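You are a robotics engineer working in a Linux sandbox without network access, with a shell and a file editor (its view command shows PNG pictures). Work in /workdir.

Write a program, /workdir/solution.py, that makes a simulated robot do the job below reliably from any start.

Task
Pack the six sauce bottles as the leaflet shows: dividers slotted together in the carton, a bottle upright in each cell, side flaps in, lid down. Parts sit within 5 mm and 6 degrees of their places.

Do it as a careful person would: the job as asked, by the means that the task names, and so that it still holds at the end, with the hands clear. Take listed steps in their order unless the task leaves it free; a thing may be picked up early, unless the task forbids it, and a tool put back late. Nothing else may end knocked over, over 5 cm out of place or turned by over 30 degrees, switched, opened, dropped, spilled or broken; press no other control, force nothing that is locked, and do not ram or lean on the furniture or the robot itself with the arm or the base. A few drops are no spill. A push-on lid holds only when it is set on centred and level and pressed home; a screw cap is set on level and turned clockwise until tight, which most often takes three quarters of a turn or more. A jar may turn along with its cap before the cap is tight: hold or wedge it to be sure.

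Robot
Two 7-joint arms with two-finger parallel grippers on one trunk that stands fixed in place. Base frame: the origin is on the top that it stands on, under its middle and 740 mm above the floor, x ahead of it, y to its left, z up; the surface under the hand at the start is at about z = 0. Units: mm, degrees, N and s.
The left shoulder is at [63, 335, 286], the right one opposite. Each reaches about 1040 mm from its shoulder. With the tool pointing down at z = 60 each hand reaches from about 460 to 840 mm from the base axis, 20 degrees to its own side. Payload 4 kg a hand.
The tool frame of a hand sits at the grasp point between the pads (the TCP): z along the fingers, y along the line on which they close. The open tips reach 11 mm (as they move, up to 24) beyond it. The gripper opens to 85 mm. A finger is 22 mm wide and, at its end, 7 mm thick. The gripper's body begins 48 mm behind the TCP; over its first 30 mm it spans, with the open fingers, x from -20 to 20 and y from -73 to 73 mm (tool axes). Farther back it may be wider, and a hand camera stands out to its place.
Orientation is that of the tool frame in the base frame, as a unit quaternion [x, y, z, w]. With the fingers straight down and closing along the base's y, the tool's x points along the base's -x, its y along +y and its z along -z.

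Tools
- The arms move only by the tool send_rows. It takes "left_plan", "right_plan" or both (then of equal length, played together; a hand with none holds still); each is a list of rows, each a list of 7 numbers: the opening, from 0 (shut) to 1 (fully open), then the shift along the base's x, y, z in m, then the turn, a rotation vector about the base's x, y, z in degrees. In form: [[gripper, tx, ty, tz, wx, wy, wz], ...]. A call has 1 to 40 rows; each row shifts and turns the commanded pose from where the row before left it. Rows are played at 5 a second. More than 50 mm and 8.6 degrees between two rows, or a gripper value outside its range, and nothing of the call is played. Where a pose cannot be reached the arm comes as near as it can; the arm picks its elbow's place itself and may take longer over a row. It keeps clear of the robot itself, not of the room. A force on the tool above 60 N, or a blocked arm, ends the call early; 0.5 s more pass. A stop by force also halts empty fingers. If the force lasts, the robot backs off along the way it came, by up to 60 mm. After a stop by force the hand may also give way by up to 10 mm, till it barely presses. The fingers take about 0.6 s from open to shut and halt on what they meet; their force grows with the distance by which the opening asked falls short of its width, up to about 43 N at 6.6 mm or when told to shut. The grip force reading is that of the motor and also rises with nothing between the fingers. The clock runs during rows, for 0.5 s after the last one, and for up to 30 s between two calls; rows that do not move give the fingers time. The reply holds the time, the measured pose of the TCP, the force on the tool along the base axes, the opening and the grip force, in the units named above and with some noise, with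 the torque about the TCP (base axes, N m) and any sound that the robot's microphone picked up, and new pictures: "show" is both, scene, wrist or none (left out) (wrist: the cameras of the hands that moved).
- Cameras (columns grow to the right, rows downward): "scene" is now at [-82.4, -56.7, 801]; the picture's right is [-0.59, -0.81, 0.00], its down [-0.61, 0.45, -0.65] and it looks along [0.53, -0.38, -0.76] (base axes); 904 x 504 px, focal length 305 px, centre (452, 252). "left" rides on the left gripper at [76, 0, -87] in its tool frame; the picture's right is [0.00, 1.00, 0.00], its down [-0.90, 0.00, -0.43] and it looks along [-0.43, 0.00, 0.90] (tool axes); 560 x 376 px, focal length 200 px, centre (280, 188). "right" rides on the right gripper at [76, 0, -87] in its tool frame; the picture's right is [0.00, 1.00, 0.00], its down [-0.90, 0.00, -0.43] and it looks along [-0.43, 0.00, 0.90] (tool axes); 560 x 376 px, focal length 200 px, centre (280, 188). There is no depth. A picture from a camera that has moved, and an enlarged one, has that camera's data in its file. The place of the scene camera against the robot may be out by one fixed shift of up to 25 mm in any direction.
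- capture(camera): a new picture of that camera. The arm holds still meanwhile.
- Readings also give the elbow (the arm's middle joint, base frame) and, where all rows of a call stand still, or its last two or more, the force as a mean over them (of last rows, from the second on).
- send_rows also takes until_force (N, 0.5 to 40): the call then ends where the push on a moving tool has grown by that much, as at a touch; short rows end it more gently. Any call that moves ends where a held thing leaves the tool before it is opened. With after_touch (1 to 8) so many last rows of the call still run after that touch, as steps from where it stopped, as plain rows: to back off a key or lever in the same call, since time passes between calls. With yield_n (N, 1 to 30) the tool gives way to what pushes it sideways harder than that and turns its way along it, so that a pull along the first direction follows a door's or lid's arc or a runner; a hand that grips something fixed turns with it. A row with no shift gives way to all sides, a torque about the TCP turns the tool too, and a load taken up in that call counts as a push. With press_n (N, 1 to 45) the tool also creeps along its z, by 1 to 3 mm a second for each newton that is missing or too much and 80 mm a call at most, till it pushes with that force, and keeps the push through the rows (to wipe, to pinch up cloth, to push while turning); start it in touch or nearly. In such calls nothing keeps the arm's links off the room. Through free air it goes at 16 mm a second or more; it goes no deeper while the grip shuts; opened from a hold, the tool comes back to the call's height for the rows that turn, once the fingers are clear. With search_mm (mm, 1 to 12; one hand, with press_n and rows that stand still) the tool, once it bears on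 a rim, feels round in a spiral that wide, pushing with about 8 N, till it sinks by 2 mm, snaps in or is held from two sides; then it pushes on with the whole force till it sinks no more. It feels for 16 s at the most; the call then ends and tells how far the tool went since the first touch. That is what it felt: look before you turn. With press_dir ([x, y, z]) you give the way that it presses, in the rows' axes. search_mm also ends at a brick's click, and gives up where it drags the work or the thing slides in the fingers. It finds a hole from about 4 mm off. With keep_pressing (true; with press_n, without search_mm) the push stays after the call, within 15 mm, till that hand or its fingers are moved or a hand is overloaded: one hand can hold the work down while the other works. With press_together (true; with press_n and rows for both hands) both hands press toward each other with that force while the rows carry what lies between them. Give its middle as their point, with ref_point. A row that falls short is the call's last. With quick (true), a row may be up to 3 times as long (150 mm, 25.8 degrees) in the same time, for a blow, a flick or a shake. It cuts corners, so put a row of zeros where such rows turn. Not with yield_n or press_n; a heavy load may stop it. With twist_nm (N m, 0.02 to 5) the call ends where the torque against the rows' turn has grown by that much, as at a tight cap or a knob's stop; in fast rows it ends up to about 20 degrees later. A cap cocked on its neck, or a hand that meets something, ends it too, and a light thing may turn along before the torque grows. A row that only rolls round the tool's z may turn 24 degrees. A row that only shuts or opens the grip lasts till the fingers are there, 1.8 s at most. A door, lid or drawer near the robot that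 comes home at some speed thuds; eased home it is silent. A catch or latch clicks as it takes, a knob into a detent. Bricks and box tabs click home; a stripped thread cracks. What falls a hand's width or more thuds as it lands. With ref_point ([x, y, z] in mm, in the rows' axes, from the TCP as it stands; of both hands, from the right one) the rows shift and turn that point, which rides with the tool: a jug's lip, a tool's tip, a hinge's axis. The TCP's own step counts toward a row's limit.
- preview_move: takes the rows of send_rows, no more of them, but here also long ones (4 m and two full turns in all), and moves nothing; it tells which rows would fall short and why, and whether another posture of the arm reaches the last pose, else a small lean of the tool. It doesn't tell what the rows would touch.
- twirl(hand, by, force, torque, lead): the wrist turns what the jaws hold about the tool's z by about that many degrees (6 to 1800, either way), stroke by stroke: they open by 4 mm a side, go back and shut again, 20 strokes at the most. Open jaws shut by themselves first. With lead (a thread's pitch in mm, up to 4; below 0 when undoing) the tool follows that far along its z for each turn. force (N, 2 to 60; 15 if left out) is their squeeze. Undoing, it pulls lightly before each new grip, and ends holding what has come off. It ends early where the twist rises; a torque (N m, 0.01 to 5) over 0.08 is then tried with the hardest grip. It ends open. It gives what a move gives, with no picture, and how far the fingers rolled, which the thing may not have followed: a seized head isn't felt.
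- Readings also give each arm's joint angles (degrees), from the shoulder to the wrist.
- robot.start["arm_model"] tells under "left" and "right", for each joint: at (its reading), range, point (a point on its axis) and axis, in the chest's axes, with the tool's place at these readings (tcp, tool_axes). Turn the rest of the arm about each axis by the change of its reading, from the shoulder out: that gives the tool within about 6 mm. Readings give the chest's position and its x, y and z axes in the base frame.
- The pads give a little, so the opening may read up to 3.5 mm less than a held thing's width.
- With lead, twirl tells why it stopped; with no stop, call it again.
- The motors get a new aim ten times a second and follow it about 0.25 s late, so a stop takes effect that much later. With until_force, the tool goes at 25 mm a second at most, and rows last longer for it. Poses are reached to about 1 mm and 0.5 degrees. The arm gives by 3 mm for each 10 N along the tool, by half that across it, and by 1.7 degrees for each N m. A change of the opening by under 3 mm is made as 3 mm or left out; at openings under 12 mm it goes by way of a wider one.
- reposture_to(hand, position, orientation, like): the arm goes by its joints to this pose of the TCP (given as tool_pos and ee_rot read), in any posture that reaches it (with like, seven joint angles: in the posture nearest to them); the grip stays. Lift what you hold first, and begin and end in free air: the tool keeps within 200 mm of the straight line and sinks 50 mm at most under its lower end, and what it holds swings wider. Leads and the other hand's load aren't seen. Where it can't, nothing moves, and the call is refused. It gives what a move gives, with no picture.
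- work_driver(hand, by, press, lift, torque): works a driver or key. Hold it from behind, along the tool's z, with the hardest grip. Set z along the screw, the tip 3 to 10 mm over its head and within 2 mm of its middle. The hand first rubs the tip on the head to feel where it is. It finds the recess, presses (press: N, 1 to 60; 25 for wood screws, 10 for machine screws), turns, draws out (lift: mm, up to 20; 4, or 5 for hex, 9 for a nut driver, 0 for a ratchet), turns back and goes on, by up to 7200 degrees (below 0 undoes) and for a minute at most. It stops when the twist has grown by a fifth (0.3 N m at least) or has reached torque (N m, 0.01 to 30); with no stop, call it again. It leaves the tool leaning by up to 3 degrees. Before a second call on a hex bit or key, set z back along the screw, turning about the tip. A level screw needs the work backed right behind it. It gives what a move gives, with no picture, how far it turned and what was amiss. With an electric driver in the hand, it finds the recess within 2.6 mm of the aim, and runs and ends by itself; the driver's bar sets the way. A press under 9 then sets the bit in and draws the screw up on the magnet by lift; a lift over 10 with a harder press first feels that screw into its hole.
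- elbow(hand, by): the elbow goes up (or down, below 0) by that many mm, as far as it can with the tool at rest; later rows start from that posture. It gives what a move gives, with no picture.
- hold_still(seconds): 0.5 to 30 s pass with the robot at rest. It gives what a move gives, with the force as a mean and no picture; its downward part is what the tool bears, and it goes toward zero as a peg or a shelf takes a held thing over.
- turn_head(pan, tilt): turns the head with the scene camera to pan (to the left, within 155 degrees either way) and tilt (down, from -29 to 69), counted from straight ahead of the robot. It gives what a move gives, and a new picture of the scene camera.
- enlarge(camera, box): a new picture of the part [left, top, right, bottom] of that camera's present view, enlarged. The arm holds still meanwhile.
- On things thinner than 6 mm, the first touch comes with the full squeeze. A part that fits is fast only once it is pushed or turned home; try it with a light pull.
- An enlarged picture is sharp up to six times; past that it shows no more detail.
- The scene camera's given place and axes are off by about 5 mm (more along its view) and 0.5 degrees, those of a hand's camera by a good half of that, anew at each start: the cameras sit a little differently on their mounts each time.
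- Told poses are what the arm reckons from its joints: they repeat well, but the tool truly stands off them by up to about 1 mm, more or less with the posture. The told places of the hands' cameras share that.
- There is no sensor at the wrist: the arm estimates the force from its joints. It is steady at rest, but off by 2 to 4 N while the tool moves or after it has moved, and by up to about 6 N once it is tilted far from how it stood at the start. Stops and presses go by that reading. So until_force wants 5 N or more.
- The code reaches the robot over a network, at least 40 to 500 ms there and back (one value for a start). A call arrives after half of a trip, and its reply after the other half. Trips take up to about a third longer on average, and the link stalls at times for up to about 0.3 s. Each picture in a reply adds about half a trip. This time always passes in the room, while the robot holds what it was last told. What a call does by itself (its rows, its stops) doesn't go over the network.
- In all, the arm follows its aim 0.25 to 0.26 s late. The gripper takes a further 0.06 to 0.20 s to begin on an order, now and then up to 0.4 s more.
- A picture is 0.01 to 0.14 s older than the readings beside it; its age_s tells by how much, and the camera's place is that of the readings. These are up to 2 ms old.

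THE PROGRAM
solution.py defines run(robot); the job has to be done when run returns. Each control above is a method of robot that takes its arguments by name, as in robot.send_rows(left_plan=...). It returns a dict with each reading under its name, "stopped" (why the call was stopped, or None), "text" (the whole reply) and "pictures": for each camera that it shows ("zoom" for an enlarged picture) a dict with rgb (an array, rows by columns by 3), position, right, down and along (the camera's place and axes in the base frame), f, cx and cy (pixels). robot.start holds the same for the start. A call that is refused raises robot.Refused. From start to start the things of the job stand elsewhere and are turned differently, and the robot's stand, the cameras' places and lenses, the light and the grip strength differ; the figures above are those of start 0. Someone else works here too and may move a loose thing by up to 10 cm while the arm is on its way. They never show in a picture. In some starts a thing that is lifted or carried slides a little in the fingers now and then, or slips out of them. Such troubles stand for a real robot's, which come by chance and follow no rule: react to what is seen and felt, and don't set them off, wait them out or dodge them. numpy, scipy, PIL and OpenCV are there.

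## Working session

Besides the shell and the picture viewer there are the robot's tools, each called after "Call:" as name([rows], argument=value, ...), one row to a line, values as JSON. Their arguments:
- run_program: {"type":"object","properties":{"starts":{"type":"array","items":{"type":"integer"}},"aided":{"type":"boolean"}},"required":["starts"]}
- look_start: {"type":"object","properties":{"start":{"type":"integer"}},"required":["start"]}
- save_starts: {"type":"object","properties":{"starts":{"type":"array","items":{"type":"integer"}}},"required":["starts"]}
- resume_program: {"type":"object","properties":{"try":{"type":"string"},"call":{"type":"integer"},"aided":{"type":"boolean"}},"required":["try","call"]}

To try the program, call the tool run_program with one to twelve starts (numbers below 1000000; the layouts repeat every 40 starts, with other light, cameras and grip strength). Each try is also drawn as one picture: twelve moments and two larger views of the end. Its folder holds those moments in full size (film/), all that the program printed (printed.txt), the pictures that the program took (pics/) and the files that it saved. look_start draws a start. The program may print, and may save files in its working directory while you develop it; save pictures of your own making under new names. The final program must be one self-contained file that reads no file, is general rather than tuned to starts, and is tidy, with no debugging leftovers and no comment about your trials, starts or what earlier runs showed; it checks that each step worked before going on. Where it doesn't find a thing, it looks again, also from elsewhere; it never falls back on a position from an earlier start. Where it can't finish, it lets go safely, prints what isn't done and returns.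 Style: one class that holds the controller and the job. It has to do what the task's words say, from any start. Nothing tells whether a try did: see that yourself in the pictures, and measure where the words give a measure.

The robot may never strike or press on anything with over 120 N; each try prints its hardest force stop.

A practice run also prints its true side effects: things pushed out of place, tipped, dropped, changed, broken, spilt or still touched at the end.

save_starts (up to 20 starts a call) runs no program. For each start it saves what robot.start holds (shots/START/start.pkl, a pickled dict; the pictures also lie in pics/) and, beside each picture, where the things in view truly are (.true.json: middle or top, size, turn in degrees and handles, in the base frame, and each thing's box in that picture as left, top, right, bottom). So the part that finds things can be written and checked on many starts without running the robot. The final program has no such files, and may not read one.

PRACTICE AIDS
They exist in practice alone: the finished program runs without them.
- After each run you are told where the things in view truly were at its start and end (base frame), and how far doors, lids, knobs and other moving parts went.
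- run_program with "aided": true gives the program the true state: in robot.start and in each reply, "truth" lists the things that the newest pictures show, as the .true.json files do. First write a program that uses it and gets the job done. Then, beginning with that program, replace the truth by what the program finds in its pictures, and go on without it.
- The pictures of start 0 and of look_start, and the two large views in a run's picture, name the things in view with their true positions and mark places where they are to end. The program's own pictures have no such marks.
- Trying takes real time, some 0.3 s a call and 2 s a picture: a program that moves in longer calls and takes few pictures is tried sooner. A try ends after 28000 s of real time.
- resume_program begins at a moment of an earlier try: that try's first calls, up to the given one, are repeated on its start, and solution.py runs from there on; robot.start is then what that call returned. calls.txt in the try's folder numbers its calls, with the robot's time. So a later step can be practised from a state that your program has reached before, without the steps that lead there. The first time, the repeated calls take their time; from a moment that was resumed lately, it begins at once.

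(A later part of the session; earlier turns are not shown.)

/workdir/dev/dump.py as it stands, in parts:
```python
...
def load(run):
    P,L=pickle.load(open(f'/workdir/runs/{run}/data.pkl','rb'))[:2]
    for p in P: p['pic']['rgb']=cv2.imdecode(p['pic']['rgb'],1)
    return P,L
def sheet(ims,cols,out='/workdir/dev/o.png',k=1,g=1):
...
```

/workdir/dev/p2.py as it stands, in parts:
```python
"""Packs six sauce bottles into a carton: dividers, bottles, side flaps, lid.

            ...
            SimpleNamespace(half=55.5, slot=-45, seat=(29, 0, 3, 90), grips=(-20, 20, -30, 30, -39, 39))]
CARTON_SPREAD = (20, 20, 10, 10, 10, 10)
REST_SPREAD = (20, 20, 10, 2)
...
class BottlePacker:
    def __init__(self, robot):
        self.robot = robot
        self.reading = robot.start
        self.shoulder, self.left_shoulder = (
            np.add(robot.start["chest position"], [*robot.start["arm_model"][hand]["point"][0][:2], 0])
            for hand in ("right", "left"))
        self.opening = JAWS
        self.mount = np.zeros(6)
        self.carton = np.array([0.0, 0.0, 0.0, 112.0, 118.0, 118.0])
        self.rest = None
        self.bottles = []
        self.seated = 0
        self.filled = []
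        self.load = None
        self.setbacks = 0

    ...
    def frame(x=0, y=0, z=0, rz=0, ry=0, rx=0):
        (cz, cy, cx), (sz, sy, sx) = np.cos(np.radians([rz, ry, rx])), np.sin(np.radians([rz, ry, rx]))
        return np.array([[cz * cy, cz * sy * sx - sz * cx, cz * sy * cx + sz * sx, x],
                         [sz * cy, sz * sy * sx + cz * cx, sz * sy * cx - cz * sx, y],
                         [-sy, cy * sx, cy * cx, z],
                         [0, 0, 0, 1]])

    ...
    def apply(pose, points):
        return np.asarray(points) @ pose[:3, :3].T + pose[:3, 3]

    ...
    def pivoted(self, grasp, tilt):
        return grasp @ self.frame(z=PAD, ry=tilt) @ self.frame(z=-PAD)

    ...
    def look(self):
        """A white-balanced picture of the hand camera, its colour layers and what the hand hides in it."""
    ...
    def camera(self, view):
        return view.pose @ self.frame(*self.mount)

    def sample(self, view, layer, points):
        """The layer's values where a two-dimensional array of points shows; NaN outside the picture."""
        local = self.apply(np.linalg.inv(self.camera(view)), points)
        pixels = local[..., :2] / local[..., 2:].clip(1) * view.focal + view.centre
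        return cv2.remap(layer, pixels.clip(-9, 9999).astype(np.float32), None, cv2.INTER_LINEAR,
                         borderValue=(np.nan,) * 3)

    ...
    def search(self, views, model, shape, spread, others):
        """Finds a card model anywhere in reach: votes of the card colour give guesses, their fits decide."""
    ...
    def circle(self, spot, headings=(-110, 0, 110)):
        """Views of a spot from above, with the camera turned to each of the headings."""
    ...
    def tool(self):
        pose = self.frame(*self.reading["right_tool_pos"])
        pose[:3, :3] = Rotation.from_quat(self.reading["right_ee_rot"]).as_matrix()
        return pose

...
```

View /workdir/dev/o.png

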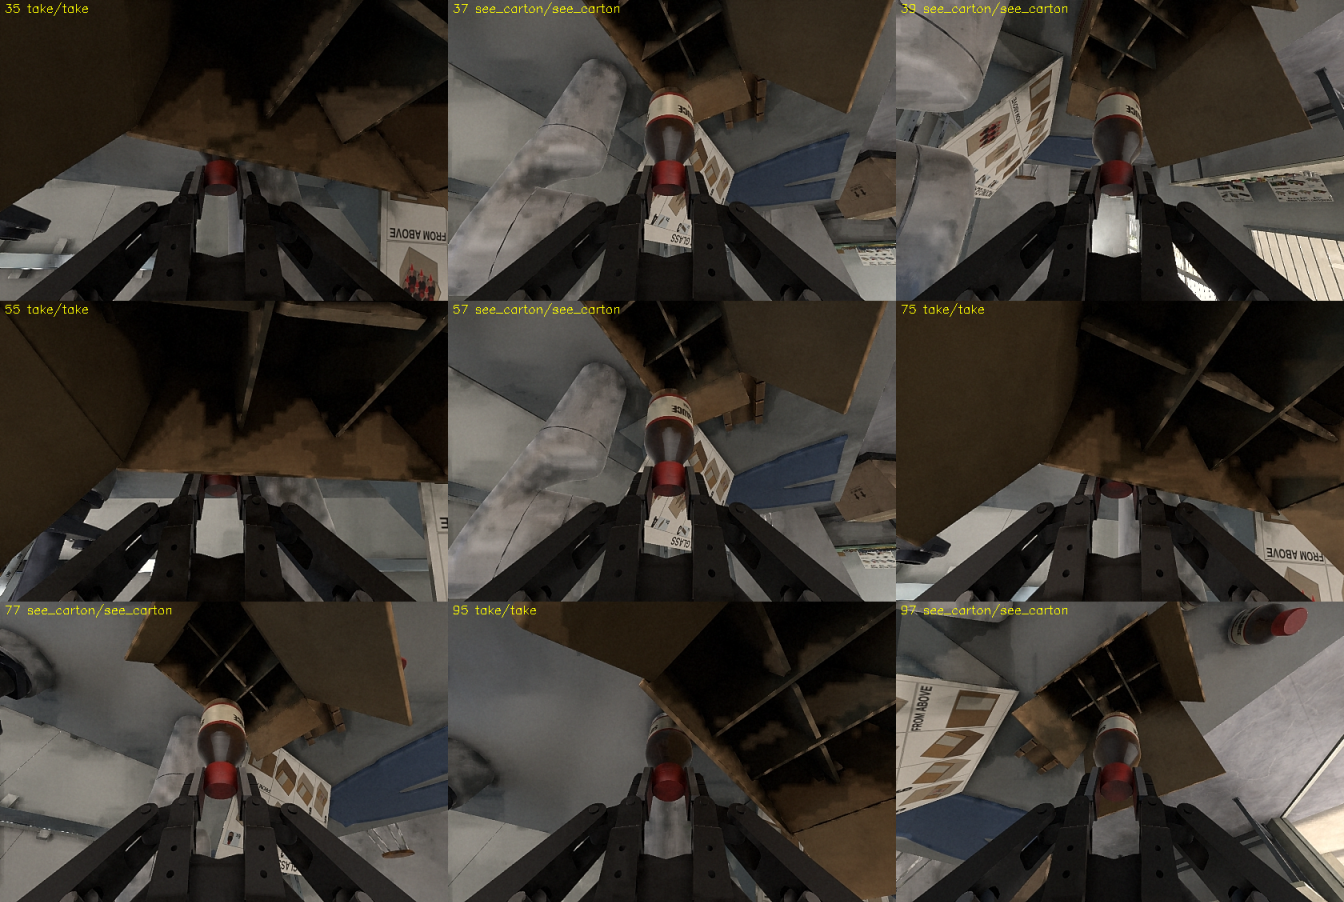

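```bash
cd /workdir && cat > dev/t.py <<'E'
import sys; sys.path.insert(0,'dev')
from dump import *
ims=[]
for run,idx in (('123',(66,51,56)),('145',(52,53,54)),('151',(90,74,88))):
    P,L=load('025_start'+run)
    for i in idx:
        im=P[i]['pic']['rgb'].copy(); cv2.putText(im,f"{run} {i} {P[i]['kind']}",(5,15),0,.5,(255,255,0)); ims.append(im)
    print(run,[t for t in P[idx[1]]['T']['sauce bottle'] if t['tilt']>10])
sheet(ims,3,k=1)
E
python3 dev/t.py
```

```text
123 [{'name': 'sauce bottle', 'centre': [255.0, -367.0, 24.0], 'size': [47.0, 47.0, 104.0], 'yaw': -174.0, 'tilt': 90, 'foot_top_z': [-7.0, 54.0]}]
145 [{'name': 'sauce bottle', 'centre': [305.0, -506.0, 112.0], 'size': [47.0, 47.0, 104.0], 'yaw': 82.0, 'tilt': 67, 'foot_top_z': [67.0, 157.0]}]
151 [{'name': 'sauce bottle', 'centre': [437.0, -357.0, 24.0], 'size': [47.0, 47.0, 104.0], 'yaw': 42.0, 'tilt': 90, 'foot_top_z': [0.0, 47.0]}]
```

View /workdir/dev/o.png

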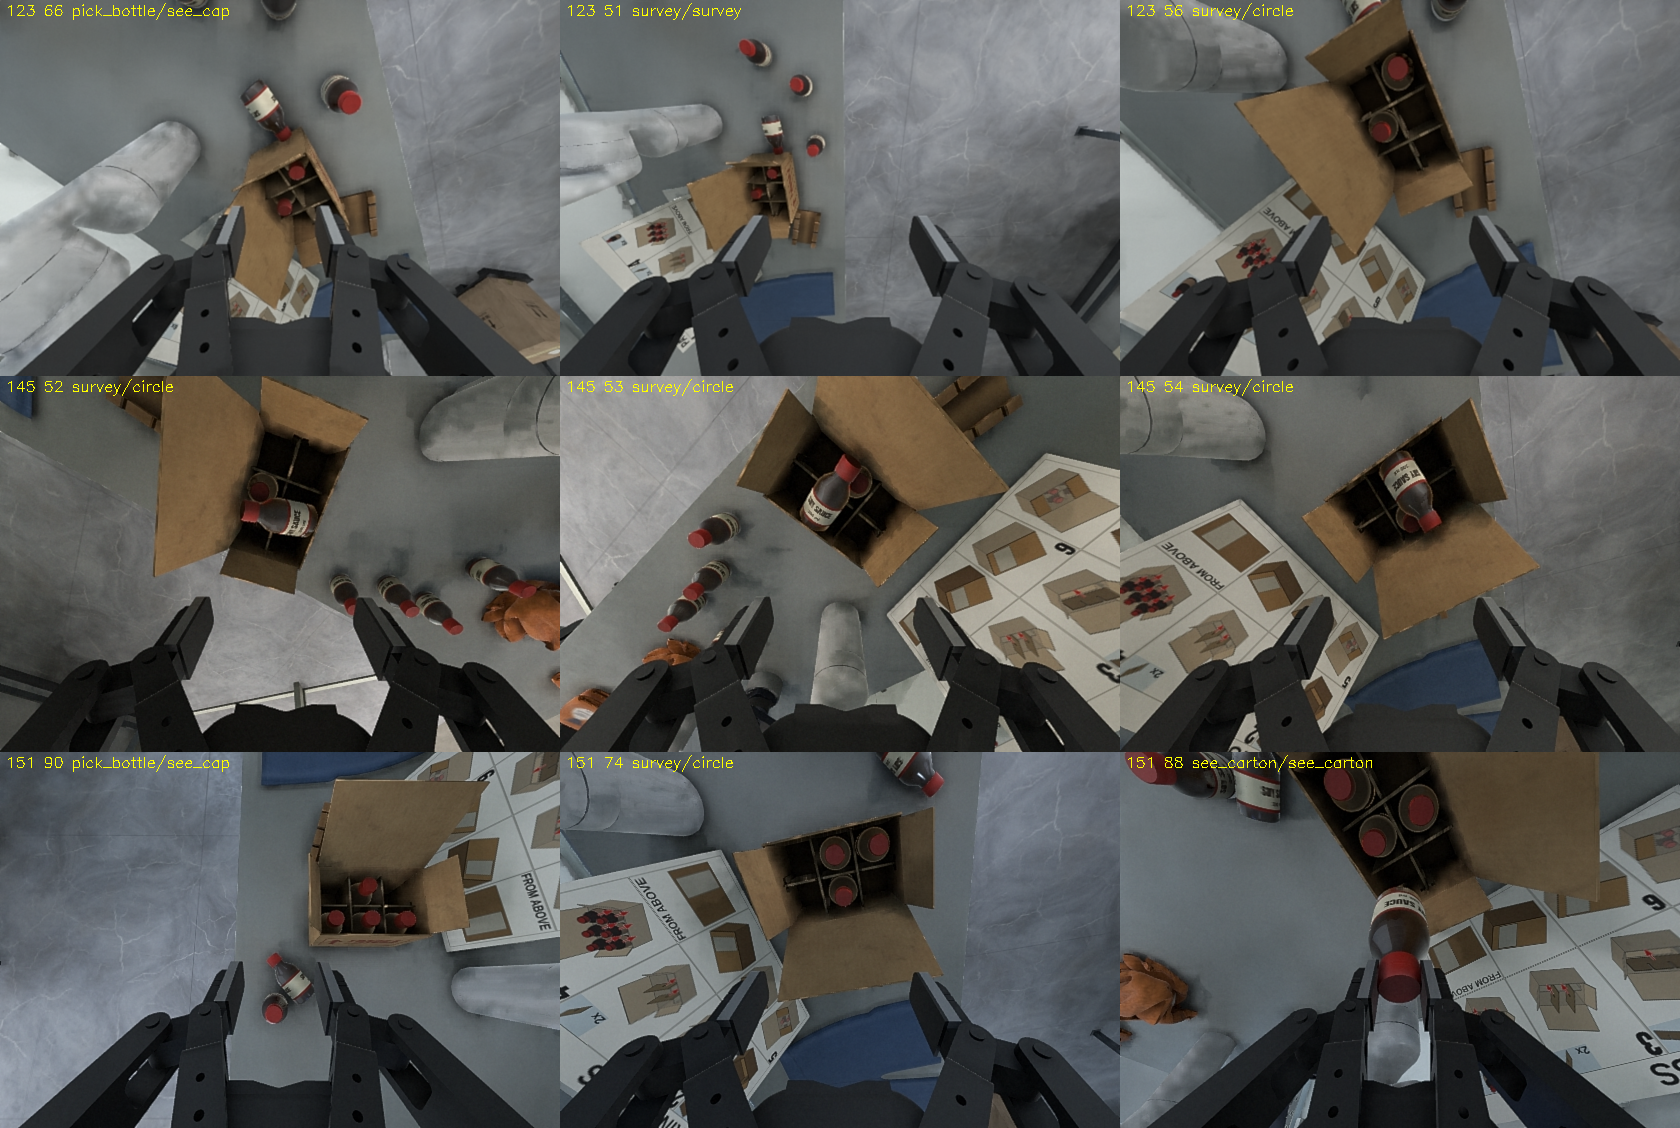

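```bash
cd /workdir && grep -h "hover" runs/02[2-5]*/log.txt | awk '{print $NF}' | sort -n | uniq -c | tr '\n' ';'; cat > dev/mkhov.py <<'E'
import sys,glob; sys.path.insert(0,'dev')
import pickle,numpy as np
from p2 import *
out=[]
for f in sorted(glob.glob('runs/02[2-9]*/data.pkl')):
    P,L=pickle.load(open(f,'rb'))
    first=None
    for i,p in enumerate(P):
        if 'state' not in p: break
        l=p['state']['load']
        if not l: first=None
        if l and l.width>9 and 'see_carton' in p['kind']:
            if first is None: first=l.grasp
            p['first']=first; p['name']=f[5:-9]+':%d'%i
            p['T']={'sauce bottle':p['T']['sauce bottle']}
            out.append(p)
pickle.dump(out,open('dev/hov.pkl','wb')); print(len(out))
E
python3 dev/mkhov.py
cat > dev/off.py <<'E'
import sys,pickle,importlib,os; sys.path.insert(0,'/workdir/dev')
import numpy as np,cv2
M=importlib.import_module(os.environ.get('MOD','p3'))
np.set_printoptions(precision=1,suppress=True,linewidth=200)
class R:
    Refused=KeyError
    def capture(s,camera):
        p=dict(s.pic)
        if p['rgb'].ndim<3: p['rgb']=cv2.imdecode(p['rgb'],1)
        return {'pictures':{'right':p}}
def at(p,b=None):
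    if b is None:
        b=M.BottlePacker.__new__(M.BottlePacker); b.robot=R(); b.shoulder=np.array([63.,-335,286]); b.left_shoulder=np.array([63.,335,286]); b.fallen=[]; b.stands=[]
    b.__dict__.update(pickle.loads(pickle.dumps(p['state']))); b.reading=p['reading']; b.robot.pic=p['pic']
    return b,b.look()
E
cp dev/p2.py dev/p3.py
cat > dev/t.py <<'E'
from off import *
H=pickle.load(open('/workdir/dev/hov.pkl','rb'))
rows=[];prof=[]
for p in H:
    g=p['first']; tilt=np.degrees(np.arcsin(g[0,2]))
    if tilt>-25: continue
    b,v=at(p); foot=b.tool()@np.linalg.inv(g)
    t=min(p['T']['sauce bottle'],key=lambda t:np.linalg.norm(t['centre']-b.apply(foot,[0,0,52])))
    e=b.apply(np.linalg.inv(foot),t['centre'])-[0,0,52]
    if np.abs(e).max()>1.2: continue
    h=np.arange(0,60,1.); sk=np.array([np.c_[23.5*np.cos(a)+0*h,23.5*np.sin(a)+0*h,h] for a in np.linspace(-.6,.6,15)])
    prof.append([np.median(b.sample(v,l,b.apply(foot,sk)),0) for l in (np.log(v.rgb[...,1]),v.red)])
    im=v.rgb.clip(0,255).astype('u1'); k=4; im=cv2.resize(im[90:270,220:340],None,fx=k,fy=k,interpolation=cv2.INTER_CUBIC)
    for r,hh in [(13.2,104),(13.2,83),(12,78),(18,68),(23.5,55),(23.5,44),(23.5,12),(22,0)]:
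        for a in np.linspace(-np.pi,np.pi,25):
            q=b.apply(np.linalg.inv(b.camera(v))@foot,[r*np.cos(a),r*np.sin(a),hh]); u=(q[:2]/q[2]*v.focal+v.centre-[220,90]+.5)*k
            cv2.circle(im,tuple(map(int,u)),1,(0,255,0) if abs(a)<1.6 else (0,0,255),-1)
    rows.append(im)
print(len(prof)); m=np.median(prof,0); print((m[0]*10).round().astype(int)); print((m[1]*10).round().astype(int))
cv2.imwrite('/workdir/dev/o.png',np.hstack(rows[::len(rows)//3][:3])[...,::-1])
E
cd dev; python3 t.py
```

```text
     88 0;     33 1;      2 2;      2 3;      5 4;      1 5;      7 18;      1 19;      1 21;196
46
[40 40 40 40 40 39 39 39 39 39 39 38 37 36 37 39 44 47 48 48 48 48 48 48 48 48 48 48 48 48 47 46 45 45 46 46 45 45 45 46 48 48 49 48 47 43 37 35 34 33 33 33 33 33 33 34 34 34 34 34]
[ 0  0  0  0  0  0  0  0  0  0  1  2  4  5  5  4  2  1  0  0  0 -1 -1 -1  0  0  0  0  0  0  0  0  0  0  0  0  0  0  0  0  0  0  0  0  1  2  6  8  7  6  3  2  1  1  1  1  1  1  1  1]
```

View /workdir/dev/o.png

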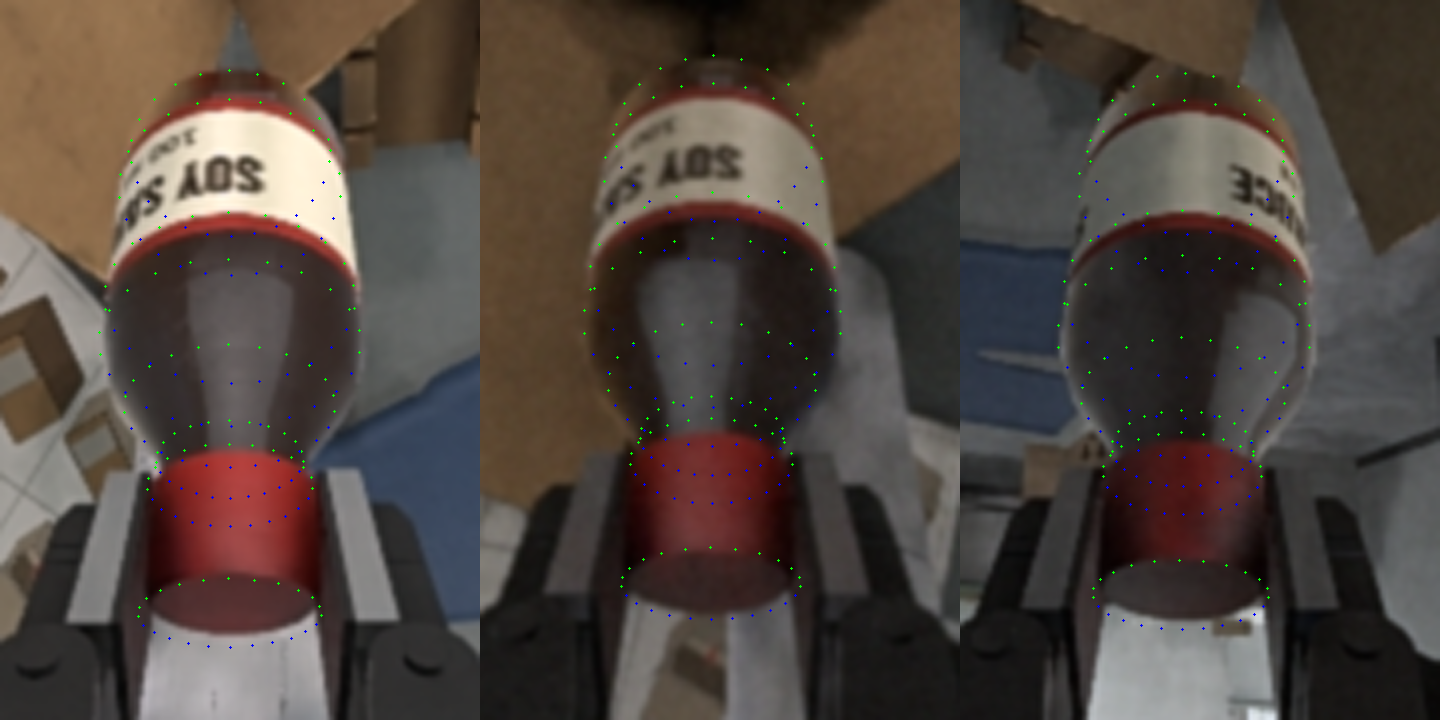

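```bash
cd /workdir/dev && cat > t.py <<'E'
from off import *
H=pickle.load(open('/workdir/dev/hov.pkl','rb'))
BANDS=np.array([(-12,101,.5,0),(-14.5,105,-.5,0),(12.5,87,.5,0),(14,82,-.5,0),(21,62,0,-.3),(23.5,52,-.5,-.4),(23.5,47.5,1,0),(23.5,43,-.5,.4),(23.5,20,-.4,.3),(23.5,14,.4,0)])
def likeness(self,view,feet):
    feet=np.array(feet)
    eye=np.einsum('ni,nij->nj',self.camera(view)[:3,3]-feet[:,:3,3],feet[:,:3,:3])
    angle=np.arctan2(eye[:,1],eye[:,0])[:,None]+np.tile(np.linspace(-1,1,13),len(BANDS))
    radius,height,red,light=np.repeat(BANDS,13,0).T
    skin=np.stack(np.broadcast_arrays(radius*np.cos(angle),radius*np.sin(angle),height,1),-1)@np.swapaxes(feet[:,:3],1,2)
    return np.nan_to_num(self.sample(view,view.red.clip(0,.7),skin)@red+np.log(self.sample(view,view.rgb[...,1],skin))@light)/13
res={}
for p in H:
    g=p['first']; tilt=np.degrees(np.arcsin(g[0,2]))
    b,v=at(p); foot=b.tool()@np.linalg.inv(g)
    t=min(p['T']['sauce bottle'],key=lambda t:np.linalg.norm(t['centre']-b.apply(foot,[0,0,52])))
    tr=[(ti,s) for ti in range(-20,21) for s in range(-2,15)]
    G=np.array([b.frame(z=s)@b.pivoted(g,ti) for ti,s in tr]); F=b.tool()@np.linalg.inv(G)
    L=likeness(b,v,F); k=L.argmax()
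    e=b.apply(np.linalg.inv(F[k]),t['centre'])-[0,0,52]
    res.setdefault(int(round(tilt/9.4)),[]).append((*tr[k],e[0],e[2],L[k]*10))
    if abs(e[0])>3: print(p['name'],round(tilt),tr[k],e,L[k].round(2))
for k in sorted(res):
    a=np.array(res[k]); print(k,len(a),'med',np.median(a,0),'min',a.min(0),'max',a.max(0))
E
python3 t.py | tail -50
```

```text
025_start129:60 20 (-20, -1) [-14.5   0.5   1.7] 1.02
025_start129:61 20 (-20, -1) [-14.8   0.2   1.1] 0.96
025_start129:66 36 (11, 1) [ 9.6 -0.5  1.7] 0.59
025_start129:67 36 (-18, 0) [-12.5  -0.4   1.7] 0.55
025_start136:58 36 (-11, 3) [-9.  -0.3  3. ] 0.62
025_start136:64 36 (10, -1) [ 7.1 -0.2 -0.2] 0.66
025_start136:65 36 (9, -1) [ 6.6 -0.1 -0.6] 0.64
025_start138:66 36 (13, 2) [9.5 0.2 3.4] 0.6
025_start138:67 36 (14, 2) [ 9.9 -0.5  2.8] 0.57
025_start140:48 20 (-18, 2) [-13.2   1.6   4.1] 0.9
025_start140:49 20 (-19, 0) [-14.1   1.    2.5] 0.95
025_start154:77 36 (8, 0) [ 6.9 -0.6  0.8] 0.61
025_start154:78 36 (4, -2) [ 3.9 -0.5 -1.5] 0.6
-4 6 med [ 0.   0.  -0.2 -0.2 19.5] min [ 0.  -1.  -1.  -1.5 18. ] max [ 1.   1.   0.2  0.7 21.2]
-3 42 med [ 0.   0.   0.1  0.3 20.1] min [ 0.  -1.  -1.  -1.1 16.7] max [ 1.   1.   1.1  1.6 22.7]
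-2 28 med [ 0.   0.   0.3 -0.1 19.8] min [-4.  -2.  -1.4 -2.1 14.5] max [ 1.   5.   1.6  2.5 22.1]
-1 18 med [ 0.   0.5  0.1  0.  18. ] min [ 0.  -1.  -1.1 -1.3 15.4] max [ 2.   1.   1.4  1.4 19.2]
0 80 med [ 1.   1.   0.2  0.5 14.8] min [ 0.  -1.  -0.7 -1.4 10.8] max [ 5.  11.   1.8  3.7 16.8]
1 8 med [ 1.   1.   0.3  0.5 12.1] min [ 1.   0.  -0.5 -0.3 10.9] max [ 1.   2.   1.2  1.8 12.9]
2 4 med [-19.5  -0.5 -14.3   2.1   9.6] min [-20.   -1.  -14.8   1.1   9. ] max [-18.    2.  -13.2   4.1  10.2]
4 10 med [8.5 0.  6.8 1.3 6.1] min [-18.   -2.  -12.5  -2.    5.5] max [14.   3.   9.9  3.4  6.6]
```

```bash
cd /workdir/dev && cat > ed.py <<'E'
import re
class Ed:
    def __init__(s,f): s.f=f; s.t=open(f).read()
    def sub(s,a,b,n=1):
        assert s.t.count(a)==n,(s.t.count(a),a); s.t=s.t.replace(a,b)
    def fn(s,name,new):
        m=re.search(r'^(    @staticmethod\n)?    def %s\(.*?\n(?=\n(    def |    @|    # ---|\n))'%name,s.t,re.S|re.M); assert m,name
        new=new.lstrip('\n'); s.t=s.t[:m.start()]+new+s.t[m.end()+(not new):]
    def save(s): open(s.f,'w').write(s.t); print('long:',[i+1 for i,l in enumerate(s.t.split('\n')) if len(l)>120])
E
cat > t.py <<'E'
from ed import Ed
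e=Ed('p3.py')
e.sub('''CARTON_SPREAD =''','''CAP = 93.0  # height of a cap's middle over the bottle's foot
# Rings round a bottle by radius (negative: its far side) and height, and how red and how light they should look.
BANDS = [(-12, 101, 0.5, 0), (-14.5, 105, -0.5, 0), (12.5, 87, 0.5, 0), (14, 82, -0.5, 0), (21, 62, 0, -0.3),
         (23.5, 52, -0.5, -0.4), (23.5, 47.5, 1, 0), (23.5, 43, -0.5, 0.4), (23.5, 20, -0.4, 0.3), (23.5, 14, 0.4, 0)]
CARTON_SPREAD =''')
e.sub('''        self.bottles = []
''','''        self.bottles = []
        self.fallen = []
        self.stands = []
''')
e.fn('caps','''
    def patches(self, view):
        """For each whole red patch of a view: the eye, the ray to its middle and its solid angle."""
        camera = self.camera(view)
        mask = cv2.morphologyEx((view.red > 0.3).astype(np.uint8), cv2.MORPH_OPEN, np.ones((3, 3)))
        count, labels = cv2.connectedComponents(mask)
        for label in range(1, count):
            pixels = np.argwhere(labels == label)[:, ::-1]
            rays = np.c_[(pixels - view.centre) / view.focal, np.ones(len(pixels))]
            lengths = np.linalg.norm(rays, axis=1)
            ray = camera[:3, :3] @ (lengths ** -4 @ rays)
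            ray /= np.linalg.norm(ray)
            if ray[2] < -0.3 and pixels.min() > 0 and (pixels.max(0) + 1 < labels.shape[::-1]).all():
                yield np.r_[camera[:3, 3], ray, (lengths ** -3).sum() / view.focal ** 2]

    @staticmethod
    def as_caps(patches, height):
        """Where red patches would be as bottle caps at a height, and their sizes as a share of a cap's."""
        eyes, rays, angles = np.split(np.reshape(patches, (-1, 7)).T, [3, 6])
        distances = (height - eyes[2]) / rays[2]
        return (eyes + distances * rays).T, angles[0] * distances ** 2 / 550 / (np.hypot(*rays[:2]) - rays[2])

    def find_caps(self, views):
        """Gives the places in the room at which views from different sides agree on a cap, with those views."""
        seen = [(patch, view) for view in views for patch in self.patches(view)]
        while seen:
            patches = np.array([patch for patch, _ in seen])
            rays = patches[:, 3:6]
            groups = []
            for height in CAP + np.arange(-75, 60, 3):
                places, sizes = self.as_caps(patches, height)
                votes = (1 - ((places - places[:, None]) ** 2).sum(-1) / 100).clip(0) * (abs(sizes - 1) < 0.7)
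                crossing = ((votes > 0) & (rays @ rays.T < 0.98)).any(1) * votes.diagonal()
                scores = (votes.sum(1) + 0.5 * (height == CAP)) * crossing
                members = votes[scores.argmax()] > 0
                groups.append((scores.max(), places[members], members))
            score, places, members = max(groups, key=lambda group: group[0])
            if not score:
                return
            yield np.median(places, axis=0), [view for _, view in itertools.compress(seen, members)]
            seen = list(itertools.compress(seen, ~members))

    def likeness(self, view, feet):
        """How much a view shows of a bottle's cap, dark shoulder and label at each of the poses: up to about 2."""
        eyes = np.linalg.inv(feet) @ self.camera(view)[:, 3]
        angle = np.arctan2(eyes[:, 1:2], eyes[:, :1]) + np.tile(np.linspace(-1, 1, 13), len(BANDS))
        radius, height, red, light = np.repeat(BANDS, 13, axis=0).T
        skin = np.stack(np.broadcast_arrays(radius * np.cos(angle), radius * np.sin(angle), height, 1), -1)
        skin = skin @ np.swapaxes(feet[:, :3], 1, 2)
        return np.nan_to_num(self.sample(view, view.red.clip(0, 0.7), skin) @ red
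                             + np.log(self.sample(view, view.rgb[..., 1], skin)) @ light) / 13

    def bottle_under(self, cap, views):
        """The foot pose that best suits the bottle of a cap, upright or not, and its likeness."""
        feet = np.array([self.frame(*cap, heading, lean) @ self.frame(z=-CAP)
                         for lean in (range(0, 140, 5) if cap[2] > 35 else [90]) for heading in range(0, 360, 4)])
        likeness = np.mean([self.likeness(view, feet) for view in views], axis=0)
        return feet[likeness.argmax()], likeness.max()
''')
e.save()
E
python3 t.py; cat > t2.py <<'E'
from off import *
import glob,time
rows=[]
for f in sorted(glob.glob('../runs/025*/data.pkl')):
    P,L=pickle.load(open(f,'rb'))
    ends=[i for i in range(8,len(P)-1) if 'survey/circle' in P[i]['kind'] and 'survey/circle' not in P[i+1]['kind']]
    for i in ends[:3]:
        b,_=at(P[i]); V=[at(p,b)[1] for p in P[i-8:i+1]]; b.mount=P[i+1]['state']['mount']
        T={}
        for p in P[i-8:i+1]:
            for t in p['T']['sauce bottle']: T[tuple(t['centre'])]=t
        T=list(T.values()); got=set()
        for cap,vs in b.find_caps(V):
            foot,l=b.bottle_under(cap,vs); lean=np.degrees(np.arccos(foot[2,2]))
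            d=[np.linalg.norm(t['centre']-(b.apply(foot,[0,0,52]) if t['tilt']>20 else cap-[0,0,41])) for t in T]; k=np.argmin(d)
            ok=d[k]<12 and k not in got
            if ok: got.add(k)
            if ok and T[k]['tilt']<20: rows.append((d[k],cap[2],lean,l,len(vs)))
            else: print(f[-12:-9],i,'FALLEN' if ok else 'false',cap,len(vs),'lean %.0f l %.2f d %.0f'%(lean,l,d[k]))
        if len(got)<6: print(f[-12:-9],i,'missed',[(t['centre'],t['tilt']) for k,t in enumerate(T) if k not in got])
a=np.array(rows); print(len(a),np.percentile(a*[1,1,1,10,1],[0,5,50,95,100],axis=0)); print(a[(a[:,2]>20)&(a[:,3]>.45)].round(2).tolist())
E
python3 t2.py
```

```text
long: []
123 8 false [ -34.6 -588.2  150. ] 3 lean 100 l 0.56 d 207
123 56 FALLEN [ 261.1 -407.    27. ] 5 lean 90 l 0.98 d 4
123 56 false [ -59.1 -589.4  150. ] 3 lean 100 l 0.56 d 282
123 65 FALLEN [ 261.3 -407.2   30. ] 3 lean 90 l 0.96 d 6
123 65 false [ -60.9 -587.6  150. ] 3 lean 105 l 0.57 d 283
130 8 false [  30.7 -479.5  150. ] 4 lean 100 l 0.54 d 284
136 8 false [  58.3 -528.4  150. ] 3 lean 135 l 0.53 d 235
137 8 false [ -34.5 -506.2  150. ] 3 lean 95 l 0.62 d 438
137 62 false [ -33.6 -505.8  150. ] 3 lean 95 l 0.62 d 271
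140 8 false [  18.2 -482.9  150. ] 4 lean 95 l 0.51 d 317
145 8 false [ -94.  -510.6  150. ] 4 lean 130 l 0.59 d 336
145 54 FALLEN [ 312.8 -536.8  138. ] 6 lean 55 l 0.67 d 3
145 54 false [ -93.4 -512.3  150. ] 4 lean 130 l 0.58 d 390
145 54 missed [([292.0, -544.0, 55.0], 0)]
145 63 FALLEN [ 312.4 -538.8  135. ] 6 lean 60 l 0.91 d 3
145 63 false [ -99.6 -515.9  150. ] 2 lean 130 l 0.68 d 392
145 63 missed [([292.0, -544.0, 55.0], 0)]
151 8 false [   2.3 -478.5  150. ] 4 lean 130 l 0.58 d 249
151 62 false [   3.2 -480.   150. ] 4 lean 130 l 0.55 d 307
151 74 FALLEN [ 465.1 -389.4   27. ] 6 lean 90 l 0.76 d 4
151 74 false [   3.2 -479.4  150. ] 4 lean 135 l 0.56 d 307
154 8 false [ 290.3 -534.5  150. ] 3 lean 130 l 0.46 d 275
154 8 false [ 301.2 -551.8  150. ] 2 lean 90 l 0.55 d 291
154 73 false [ 290.1 -534.4  150. ] 3 lean 130 l 0.47 d 263
154 73 false [ 302.7 -553.2  150. ] 2 lean 90 l 0.55 d 271
158 8 false [  60.9 -500.9  150. ] 3 lean 135 l 0.54 d 263
158 52 false [  64.7 -512.9  150. ] 3 lean 95 l 0.55 d 277
158 52 false [  62.5 -497.4  150. ] 2 lean 135 l 0.58 d 264
158 72 false [  64.  -515.8  150. ] 3 lean 90 l 0.53 d 289
158 72 false [  62.5 -498.4  150. ] 2 lean 135 l 0.58 d 274
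125 [[  0.1  87.    0.    3.9   2. ]
 [  0.6  90.    0.    5.    3. ]
 [  1.8  93.    5.    7.4   6. ]
 [  6.5 102.   80.    9.1   9. ]
 [  9.2 105.  135.   10.2   9. ]]
[[1.8, 96.0, 75.0, 0.66, 9.0], [9.16, 105.0, 120.0, 0.76, 7.0], [3.05, 93.0, 90.0, 0.65, 8.0], [6.17, 102.0, 125.0, 0.87, 6.0], [6.15, 102.0, 70.0, 0.7, 9.0], [6.05, 102.0, 135.0, 0.67, 9.0], [3.04, 99.0, 60.0, 0.65, 9.0], [0.45, 93.0, 45.0, 0.56, 5.0], [9.06, 105.0, 75.0, 0.78, 9.0], [6.04, 102.0, 80.0, 0.77, 8.0], [9.04, 105.0, 80.0, 0.77, 8.0], [9.05, 105.0, 75.0, 0.83, 8.0], [3.54, 93.0, 70.0, 0.74, 7.0], [9.2, 105.0, 85.0, 0.75, 7.0], [6.49, 102.0, 135.0, 0.72, 7.0], [3.47, 99.0, 75.0, 0.79, 7.0], [3.05, 93.0, 75.0, 0.77, 6.0], [9.17, 105.0, 75.0, 0.78, 6.0], [1.37, 93.0, 80.0, 0.5, 9.0]]
```

```bash
cd /workdir/dev && cat > t.py <<'E'
from ed import Ed
e=Ed('p3.py')
e.sub("view.rgb[..., 1], skin","view.rgb[..., 2], skin")
e.fn('bottle_under','''
    def bottle_under(self, cap, views):
        """The foot pose that best suits the bottle of a cap, upright or not, and its likeness in its two best views."""
        def likest(poses):
            likeness = np.sort([self.likeness(view, poses @ self.frame(z=-CAP)) for view in views], axis=0)
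            choice = likeness.sum(0).argmax()
            return poses[choice], likeness[-2:, choice].mean()

        pose, likeness = likest([self.frame(*cap, heading, lean) for heading in range(0, 360, 6)
                                 for lean in (range(0, 140, 6) if cap[2] > 35 else [90])])
        for step in (3, 2, 2, 1, 1):
            pose, likeness = likest([pose @ self.frame(x, y, z, 0, 2 * ry, 2 * rx)
                                     for x, y, z, ry, rx in itertools.product((-step, 0, step), repeat=5)])
        return pose @ self.frame(z=-CAP), likeness
''')
e.save()
E
python3 t.py; sed -i 's/            foot,l=b.bottle_under/            if cap[2]>149: continue\n            foot,l=b.bottle_under/; s/a\[:,3\]>.45/a[:,3]>1.1/' t2.py; python3 t2.py
```

```text
long: []
123 56 FALLEN [ 261.1 -407.    27. ] 5 lean 86 l 1.18 d 3
123 65 FALLEN [ 261.3 -407.2   30. ] 3 lean 84 l 1.06 d 3
145 54 FALLEN [ 312.8 -536.8  138. ] 6 lean 64 l 1.68 d 1
145 54 missed [([292.0, -544.0, 55.0], 0)]
145 63 FALLEN [ 312.4 -538.8  135. ] 6 lean 66 l 1.68 d 2
145 63 missed [([292.0, -544.0, 55.0], 0)]
151 74 FALLEN [ 465.1 -389.4   27. ] 6 lean 88 l 1.51 d 3
125 [[  0.1  87.    0.    4.7   2. ]
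 [  0.6  90.    0.    6.4   3. ]
 [  1.8  93.    2.    9.9   6. ]
 [  6.5 102.   82.8  13.    9. ]
 [  9.2 105.  119.8  19.2   9. ]]
[[9.16, 105.0, 105.14, 1.69, 7.0], [6.17, 102.0, 119.82, 1.92, 6.0], [6.05, 102.0, 118.02, 1.61, 9.0], [3.04, 99.0, 115.92, 1.43, 9.0], [9.06, 105.0, 78.0, 1.2, 9.0], [3.62, 93.0, 20.1, 1.16, 8.0], [6.04, 102.0, 78.03, 1.22, 8.0], [9.04, 105.0, 78.01, 1.24, 8.0], [9.05, 105.0, 78.0, 1.31, 8.0], [9.2, 105.0, 90.14, 1.32, 7.0], [6.49, 102.0, 117.82, 1.57, 7.0], [9.17, 105.0, 78.01, 1.24, 6.0]]
```

```bash
cd /workdir/dev && cat > t.py <<'E'
from ed import Ed
e=Ed('p3.py')
e.sub('''        return np.nan_to_num(self.sample(view, view.red.clip(0, 0.7), skin) @ red
                             + np.log(self.sample(view, view.rgb[..., 2], skin)) @ light) / 13
''','''        red = self.sample(view, view.red.clip(0, 0.7), skin) @ red / 13
        light = np.log(self.sample(view, view.rgb[..., 2], skin)) @ light / 13
        return np.nan_to_num(red + 0.7 * np.tanh(light / 0.7))
''')
e.save()
E
python3 t.py; sed -i 's/a\[:,3\]>1.1/a[:,3]>1.0/' t2.py; python3 t2.py
cat > t3.py <<'E'
from off import *
H=pickle.load(open('/workdir/dev/hov.pkl','rb'))
res={}
for p in H:
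    g=p['first']; tilt=np.degrees(np.arcsin(g[0,2]))
    b,v=at(p); foot=b.tool()@np.linalg.inv(g)
    t=min(p['T']['sauce bottle'],key=lambda t:np.linalg.norm(t['centre']-b.apply(foot,[0,0,52])))
    tr=[(ti,s) for ti in range(-20,21) for s in range(0,15)]
    G=np.array([b.frame(z=s)@b.pivoted(g,ti) for ti,s in tr]); F=b.tool()@np.linalg.inv(G)
    L=b.likeness(v,F); k=L.argmax()
    e=b.apply(np.linalg.inv(F[k]),t['centre'])-[0,0,52]
    res.setdefault(int(round(tilt/9.4)),[]).append((*tr[k],e[0],e[2],L[k]*10))
for k in sorted(res):
    a=np.array(res[k]); print(k,len(a),'med',np.median(a,0),'min',a.min(0),'max',a.max(0))
E
python3 t3.py
```

```text
long: []
123 56 FALLEN [ 261.1 -407.    27. ] 5 lean 86 l 0.94 d 3
123 65 FALLEN [ 261.3 -407.2   30. ] 3 lean 84 l 0.83 d 4
145 54 FALLEN [ 312.8 -536.8  138. ] 6 lean 64 l 1.53 d 2
145 54 missed [([292.0, -544.0, 55.0], 0)]
145 63 FALLEN [ 312.4 -538.8  135. ] 6 lean 66 l 1.52 d 1
145 63 missed [([292.0, -544.0, 55.0], 0)]
151 74 FALLEN [ 465.1 -389.4   27. ] 6 lean 88 l 1.39 d 3
125 [[  0.1  87.    0.    4.6   2. ]
 [  0.6  90.    0.    6.1   3. ]
 [  1.8  93.    2.    9.    6. ]
 [  6.5 102.   76.   10.8   9. ]
 [  9.2 105.   80.   11.6   9. ]]
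[[9.06, 105.0, 72.0, 1.02, 9.0], [6.04, 102.0, 76.01, 1.03, 8.0], [9.04, 105.0, 76.0, 1.03, 8.0], [9.05, 105.0, 76.0, 1.11, 8.0], [9.17, 105.0, 76.03, 1.04, 6.0]]
-4 6 med [ 0.   0.  -0.1 -0.  16.9] min [ 0.   0.  -0.6 -0.5 16.2] max [ 2.   1.   0.8  0.7 18. ]
-3 42 med [ 0.   0.   0.1  0.3 17.2] min [-1.   0.  -1.  -0.8 14.9] max [ 1.   1.   1.2  1.6 19.3]
-2 28 med [ 0.   0.   0.3  0.1 17. ] min [-4.   0.  -1.2 -1.2 13.2] max [ 2.   5.   1.6  2.5 18.3]
-1 18 med [ 0.5  0.   0.1  0.  15.2] min [ 0.   0.  -0.6 -0.5 14. ] max [ 2.   1.   1.4  0.9 16. ]
0 80 med [ 1.   1.   0.6  0.7 12.7] min [ 0.   0.  -0.7 -0.9  9.6] max [ 5.  10.   2.3  3.9 14. ]
1 8 med [ 1.   1.   0.3  1.1 10.9] min [ 1.   1.  -0.5  0.3 10.3] max [ 2.   3.   1.8  2.7 11.4]
2 4 med [-19.    0.  -14.    2.6   9.1] min [-20.    0.  -14.5   1.8   9. ] max [-18.    1.  -13.2   3.1   9.6]
4 10 med [8.5 0.  6.3 1.3 6. ] min [-18.    0.  -12.5  -1.    5.5] max [13.   5.   9.6  5.   6.6]
```

```bash
cd /workdir && cat > dev/t.py <<'E'
import glob,cv2,numpy as np,json,collections
print(collections.Counter(t['name'] for f in glob.glob('shots/*/pics/*scene.true.json') for t in (lambda j:j if isinstance(j,list) else list(j.values())[0])(json.load(open(f)))))
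ims=[]
for n in (25,31,3,5,11,14,17,22,28,33,36,39):
    im=cv2.imread(glob.glob(f'shots/{n}/pics/*scene.png')[0]); im=cv2.resize(im,None,fx=.55,fy=.55,interpolation=cv2.INTER_AREA); cv2.putText(im,str(n),(5,20),0,.7,(0,255,255),2); ims.append(im)
cv2.imwrite('dev/o.png',np.vstack([np.hstack(ims[i:i+3]) for i in range(0,12,3)]))
E
python3 dev/t.py
```

```text
Traceback (most recent call last):
  File "/workdir/dev/t.py", line 2, in <module>
    print(collections.Counter(t['name'] for f in glob.glob('shots/*/pics/*scene.true.json') for t in (lambda j:j if isinstance(j,list) else list(j.values())[0])(json.load(open(f)))))
          ~~~~~~~~~~~~~~~~~~~^^^^^^^^^^^^^^^^^^^^^^^^^^^^^^^^^^^^^^^^^^^^^^^^^^^^^^^^^^^^^^^^^^^^^^^^^^^^^^^^^^^^^^^^^^^^^^^^^^^^^^^^^^^^^^^^^^^^^^^^^^^^^^^^^^^^^^^^^^^^^^^^^^^^^^^^
  File "/workdir/dev/t.py", line 2, in <genexpr>
    print(collections.Counter(t['name'] for f in glob.glob('shots/*/pics/*scene.true.json') for t in (lambda j:j if isinstance(j,list) else list(j.values())[0])(json.load(open(f)))))
                                                                                                     ~~~~~~~~~~~~~~~~~~~~~~~~~~~~~~~~~~~~~~~~~~~~~~~~~~~~~~~~~~~^^^^^^^^^^^^^^^^^^^^
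TypeError: 'float' object is not iterable
```

View /workdir/dev/o.png

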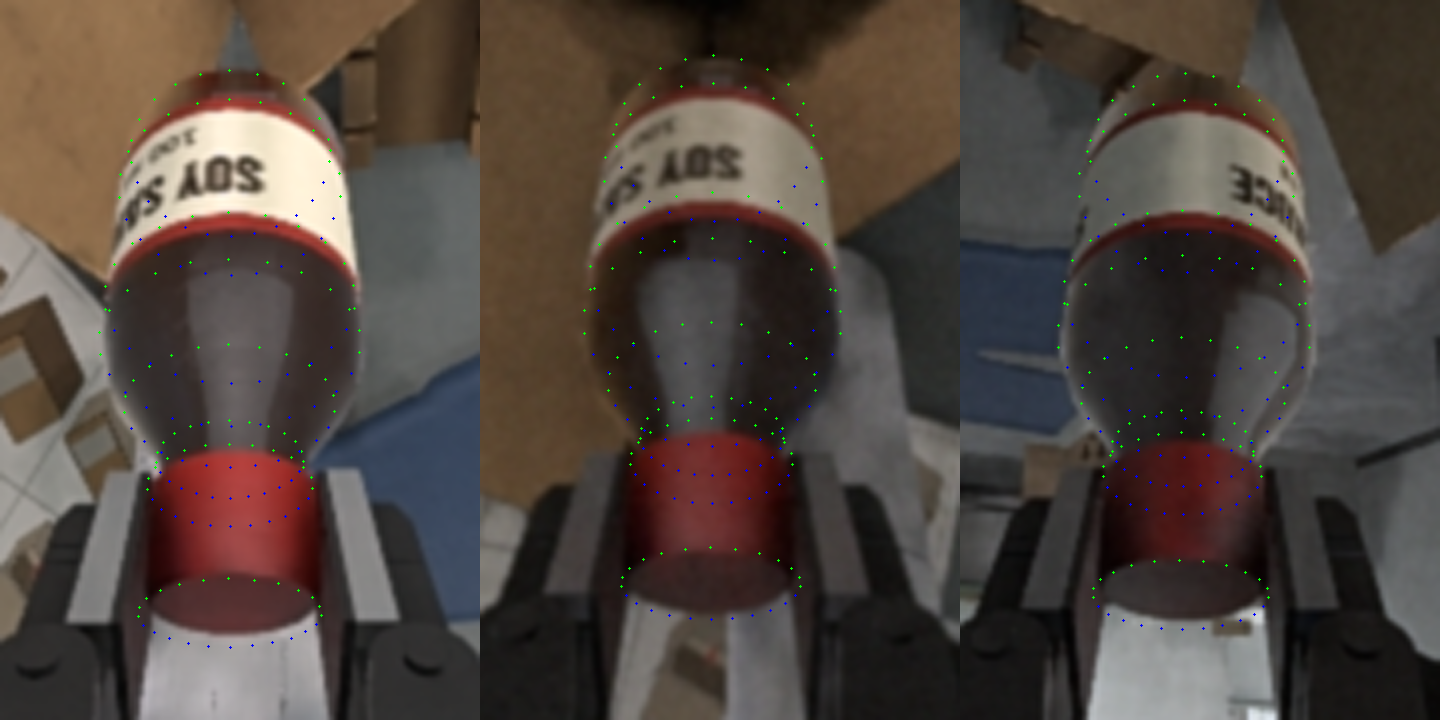

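```bash
cd /workdir && sed -i 2d dev/t.py && python3 dev/t.py && grep -oh '"name": "[^"]*"' shots/*/pics/*.true.json | sort | uniq -c
```

```text
    114 "name": "bottle carton first side flap"
    120 "name": "bottle carton lid"
    111 "name": "bottle carton second side flap"
    120 "name": "bottle carton"
    111 "name": "divider rest"
     84 "name": "leaflet"
    120 "name": "long divider"
     78 "name": "orange t-shirt"
    717 "name": "sauce bottle"
    234 "name": "short divider"
```

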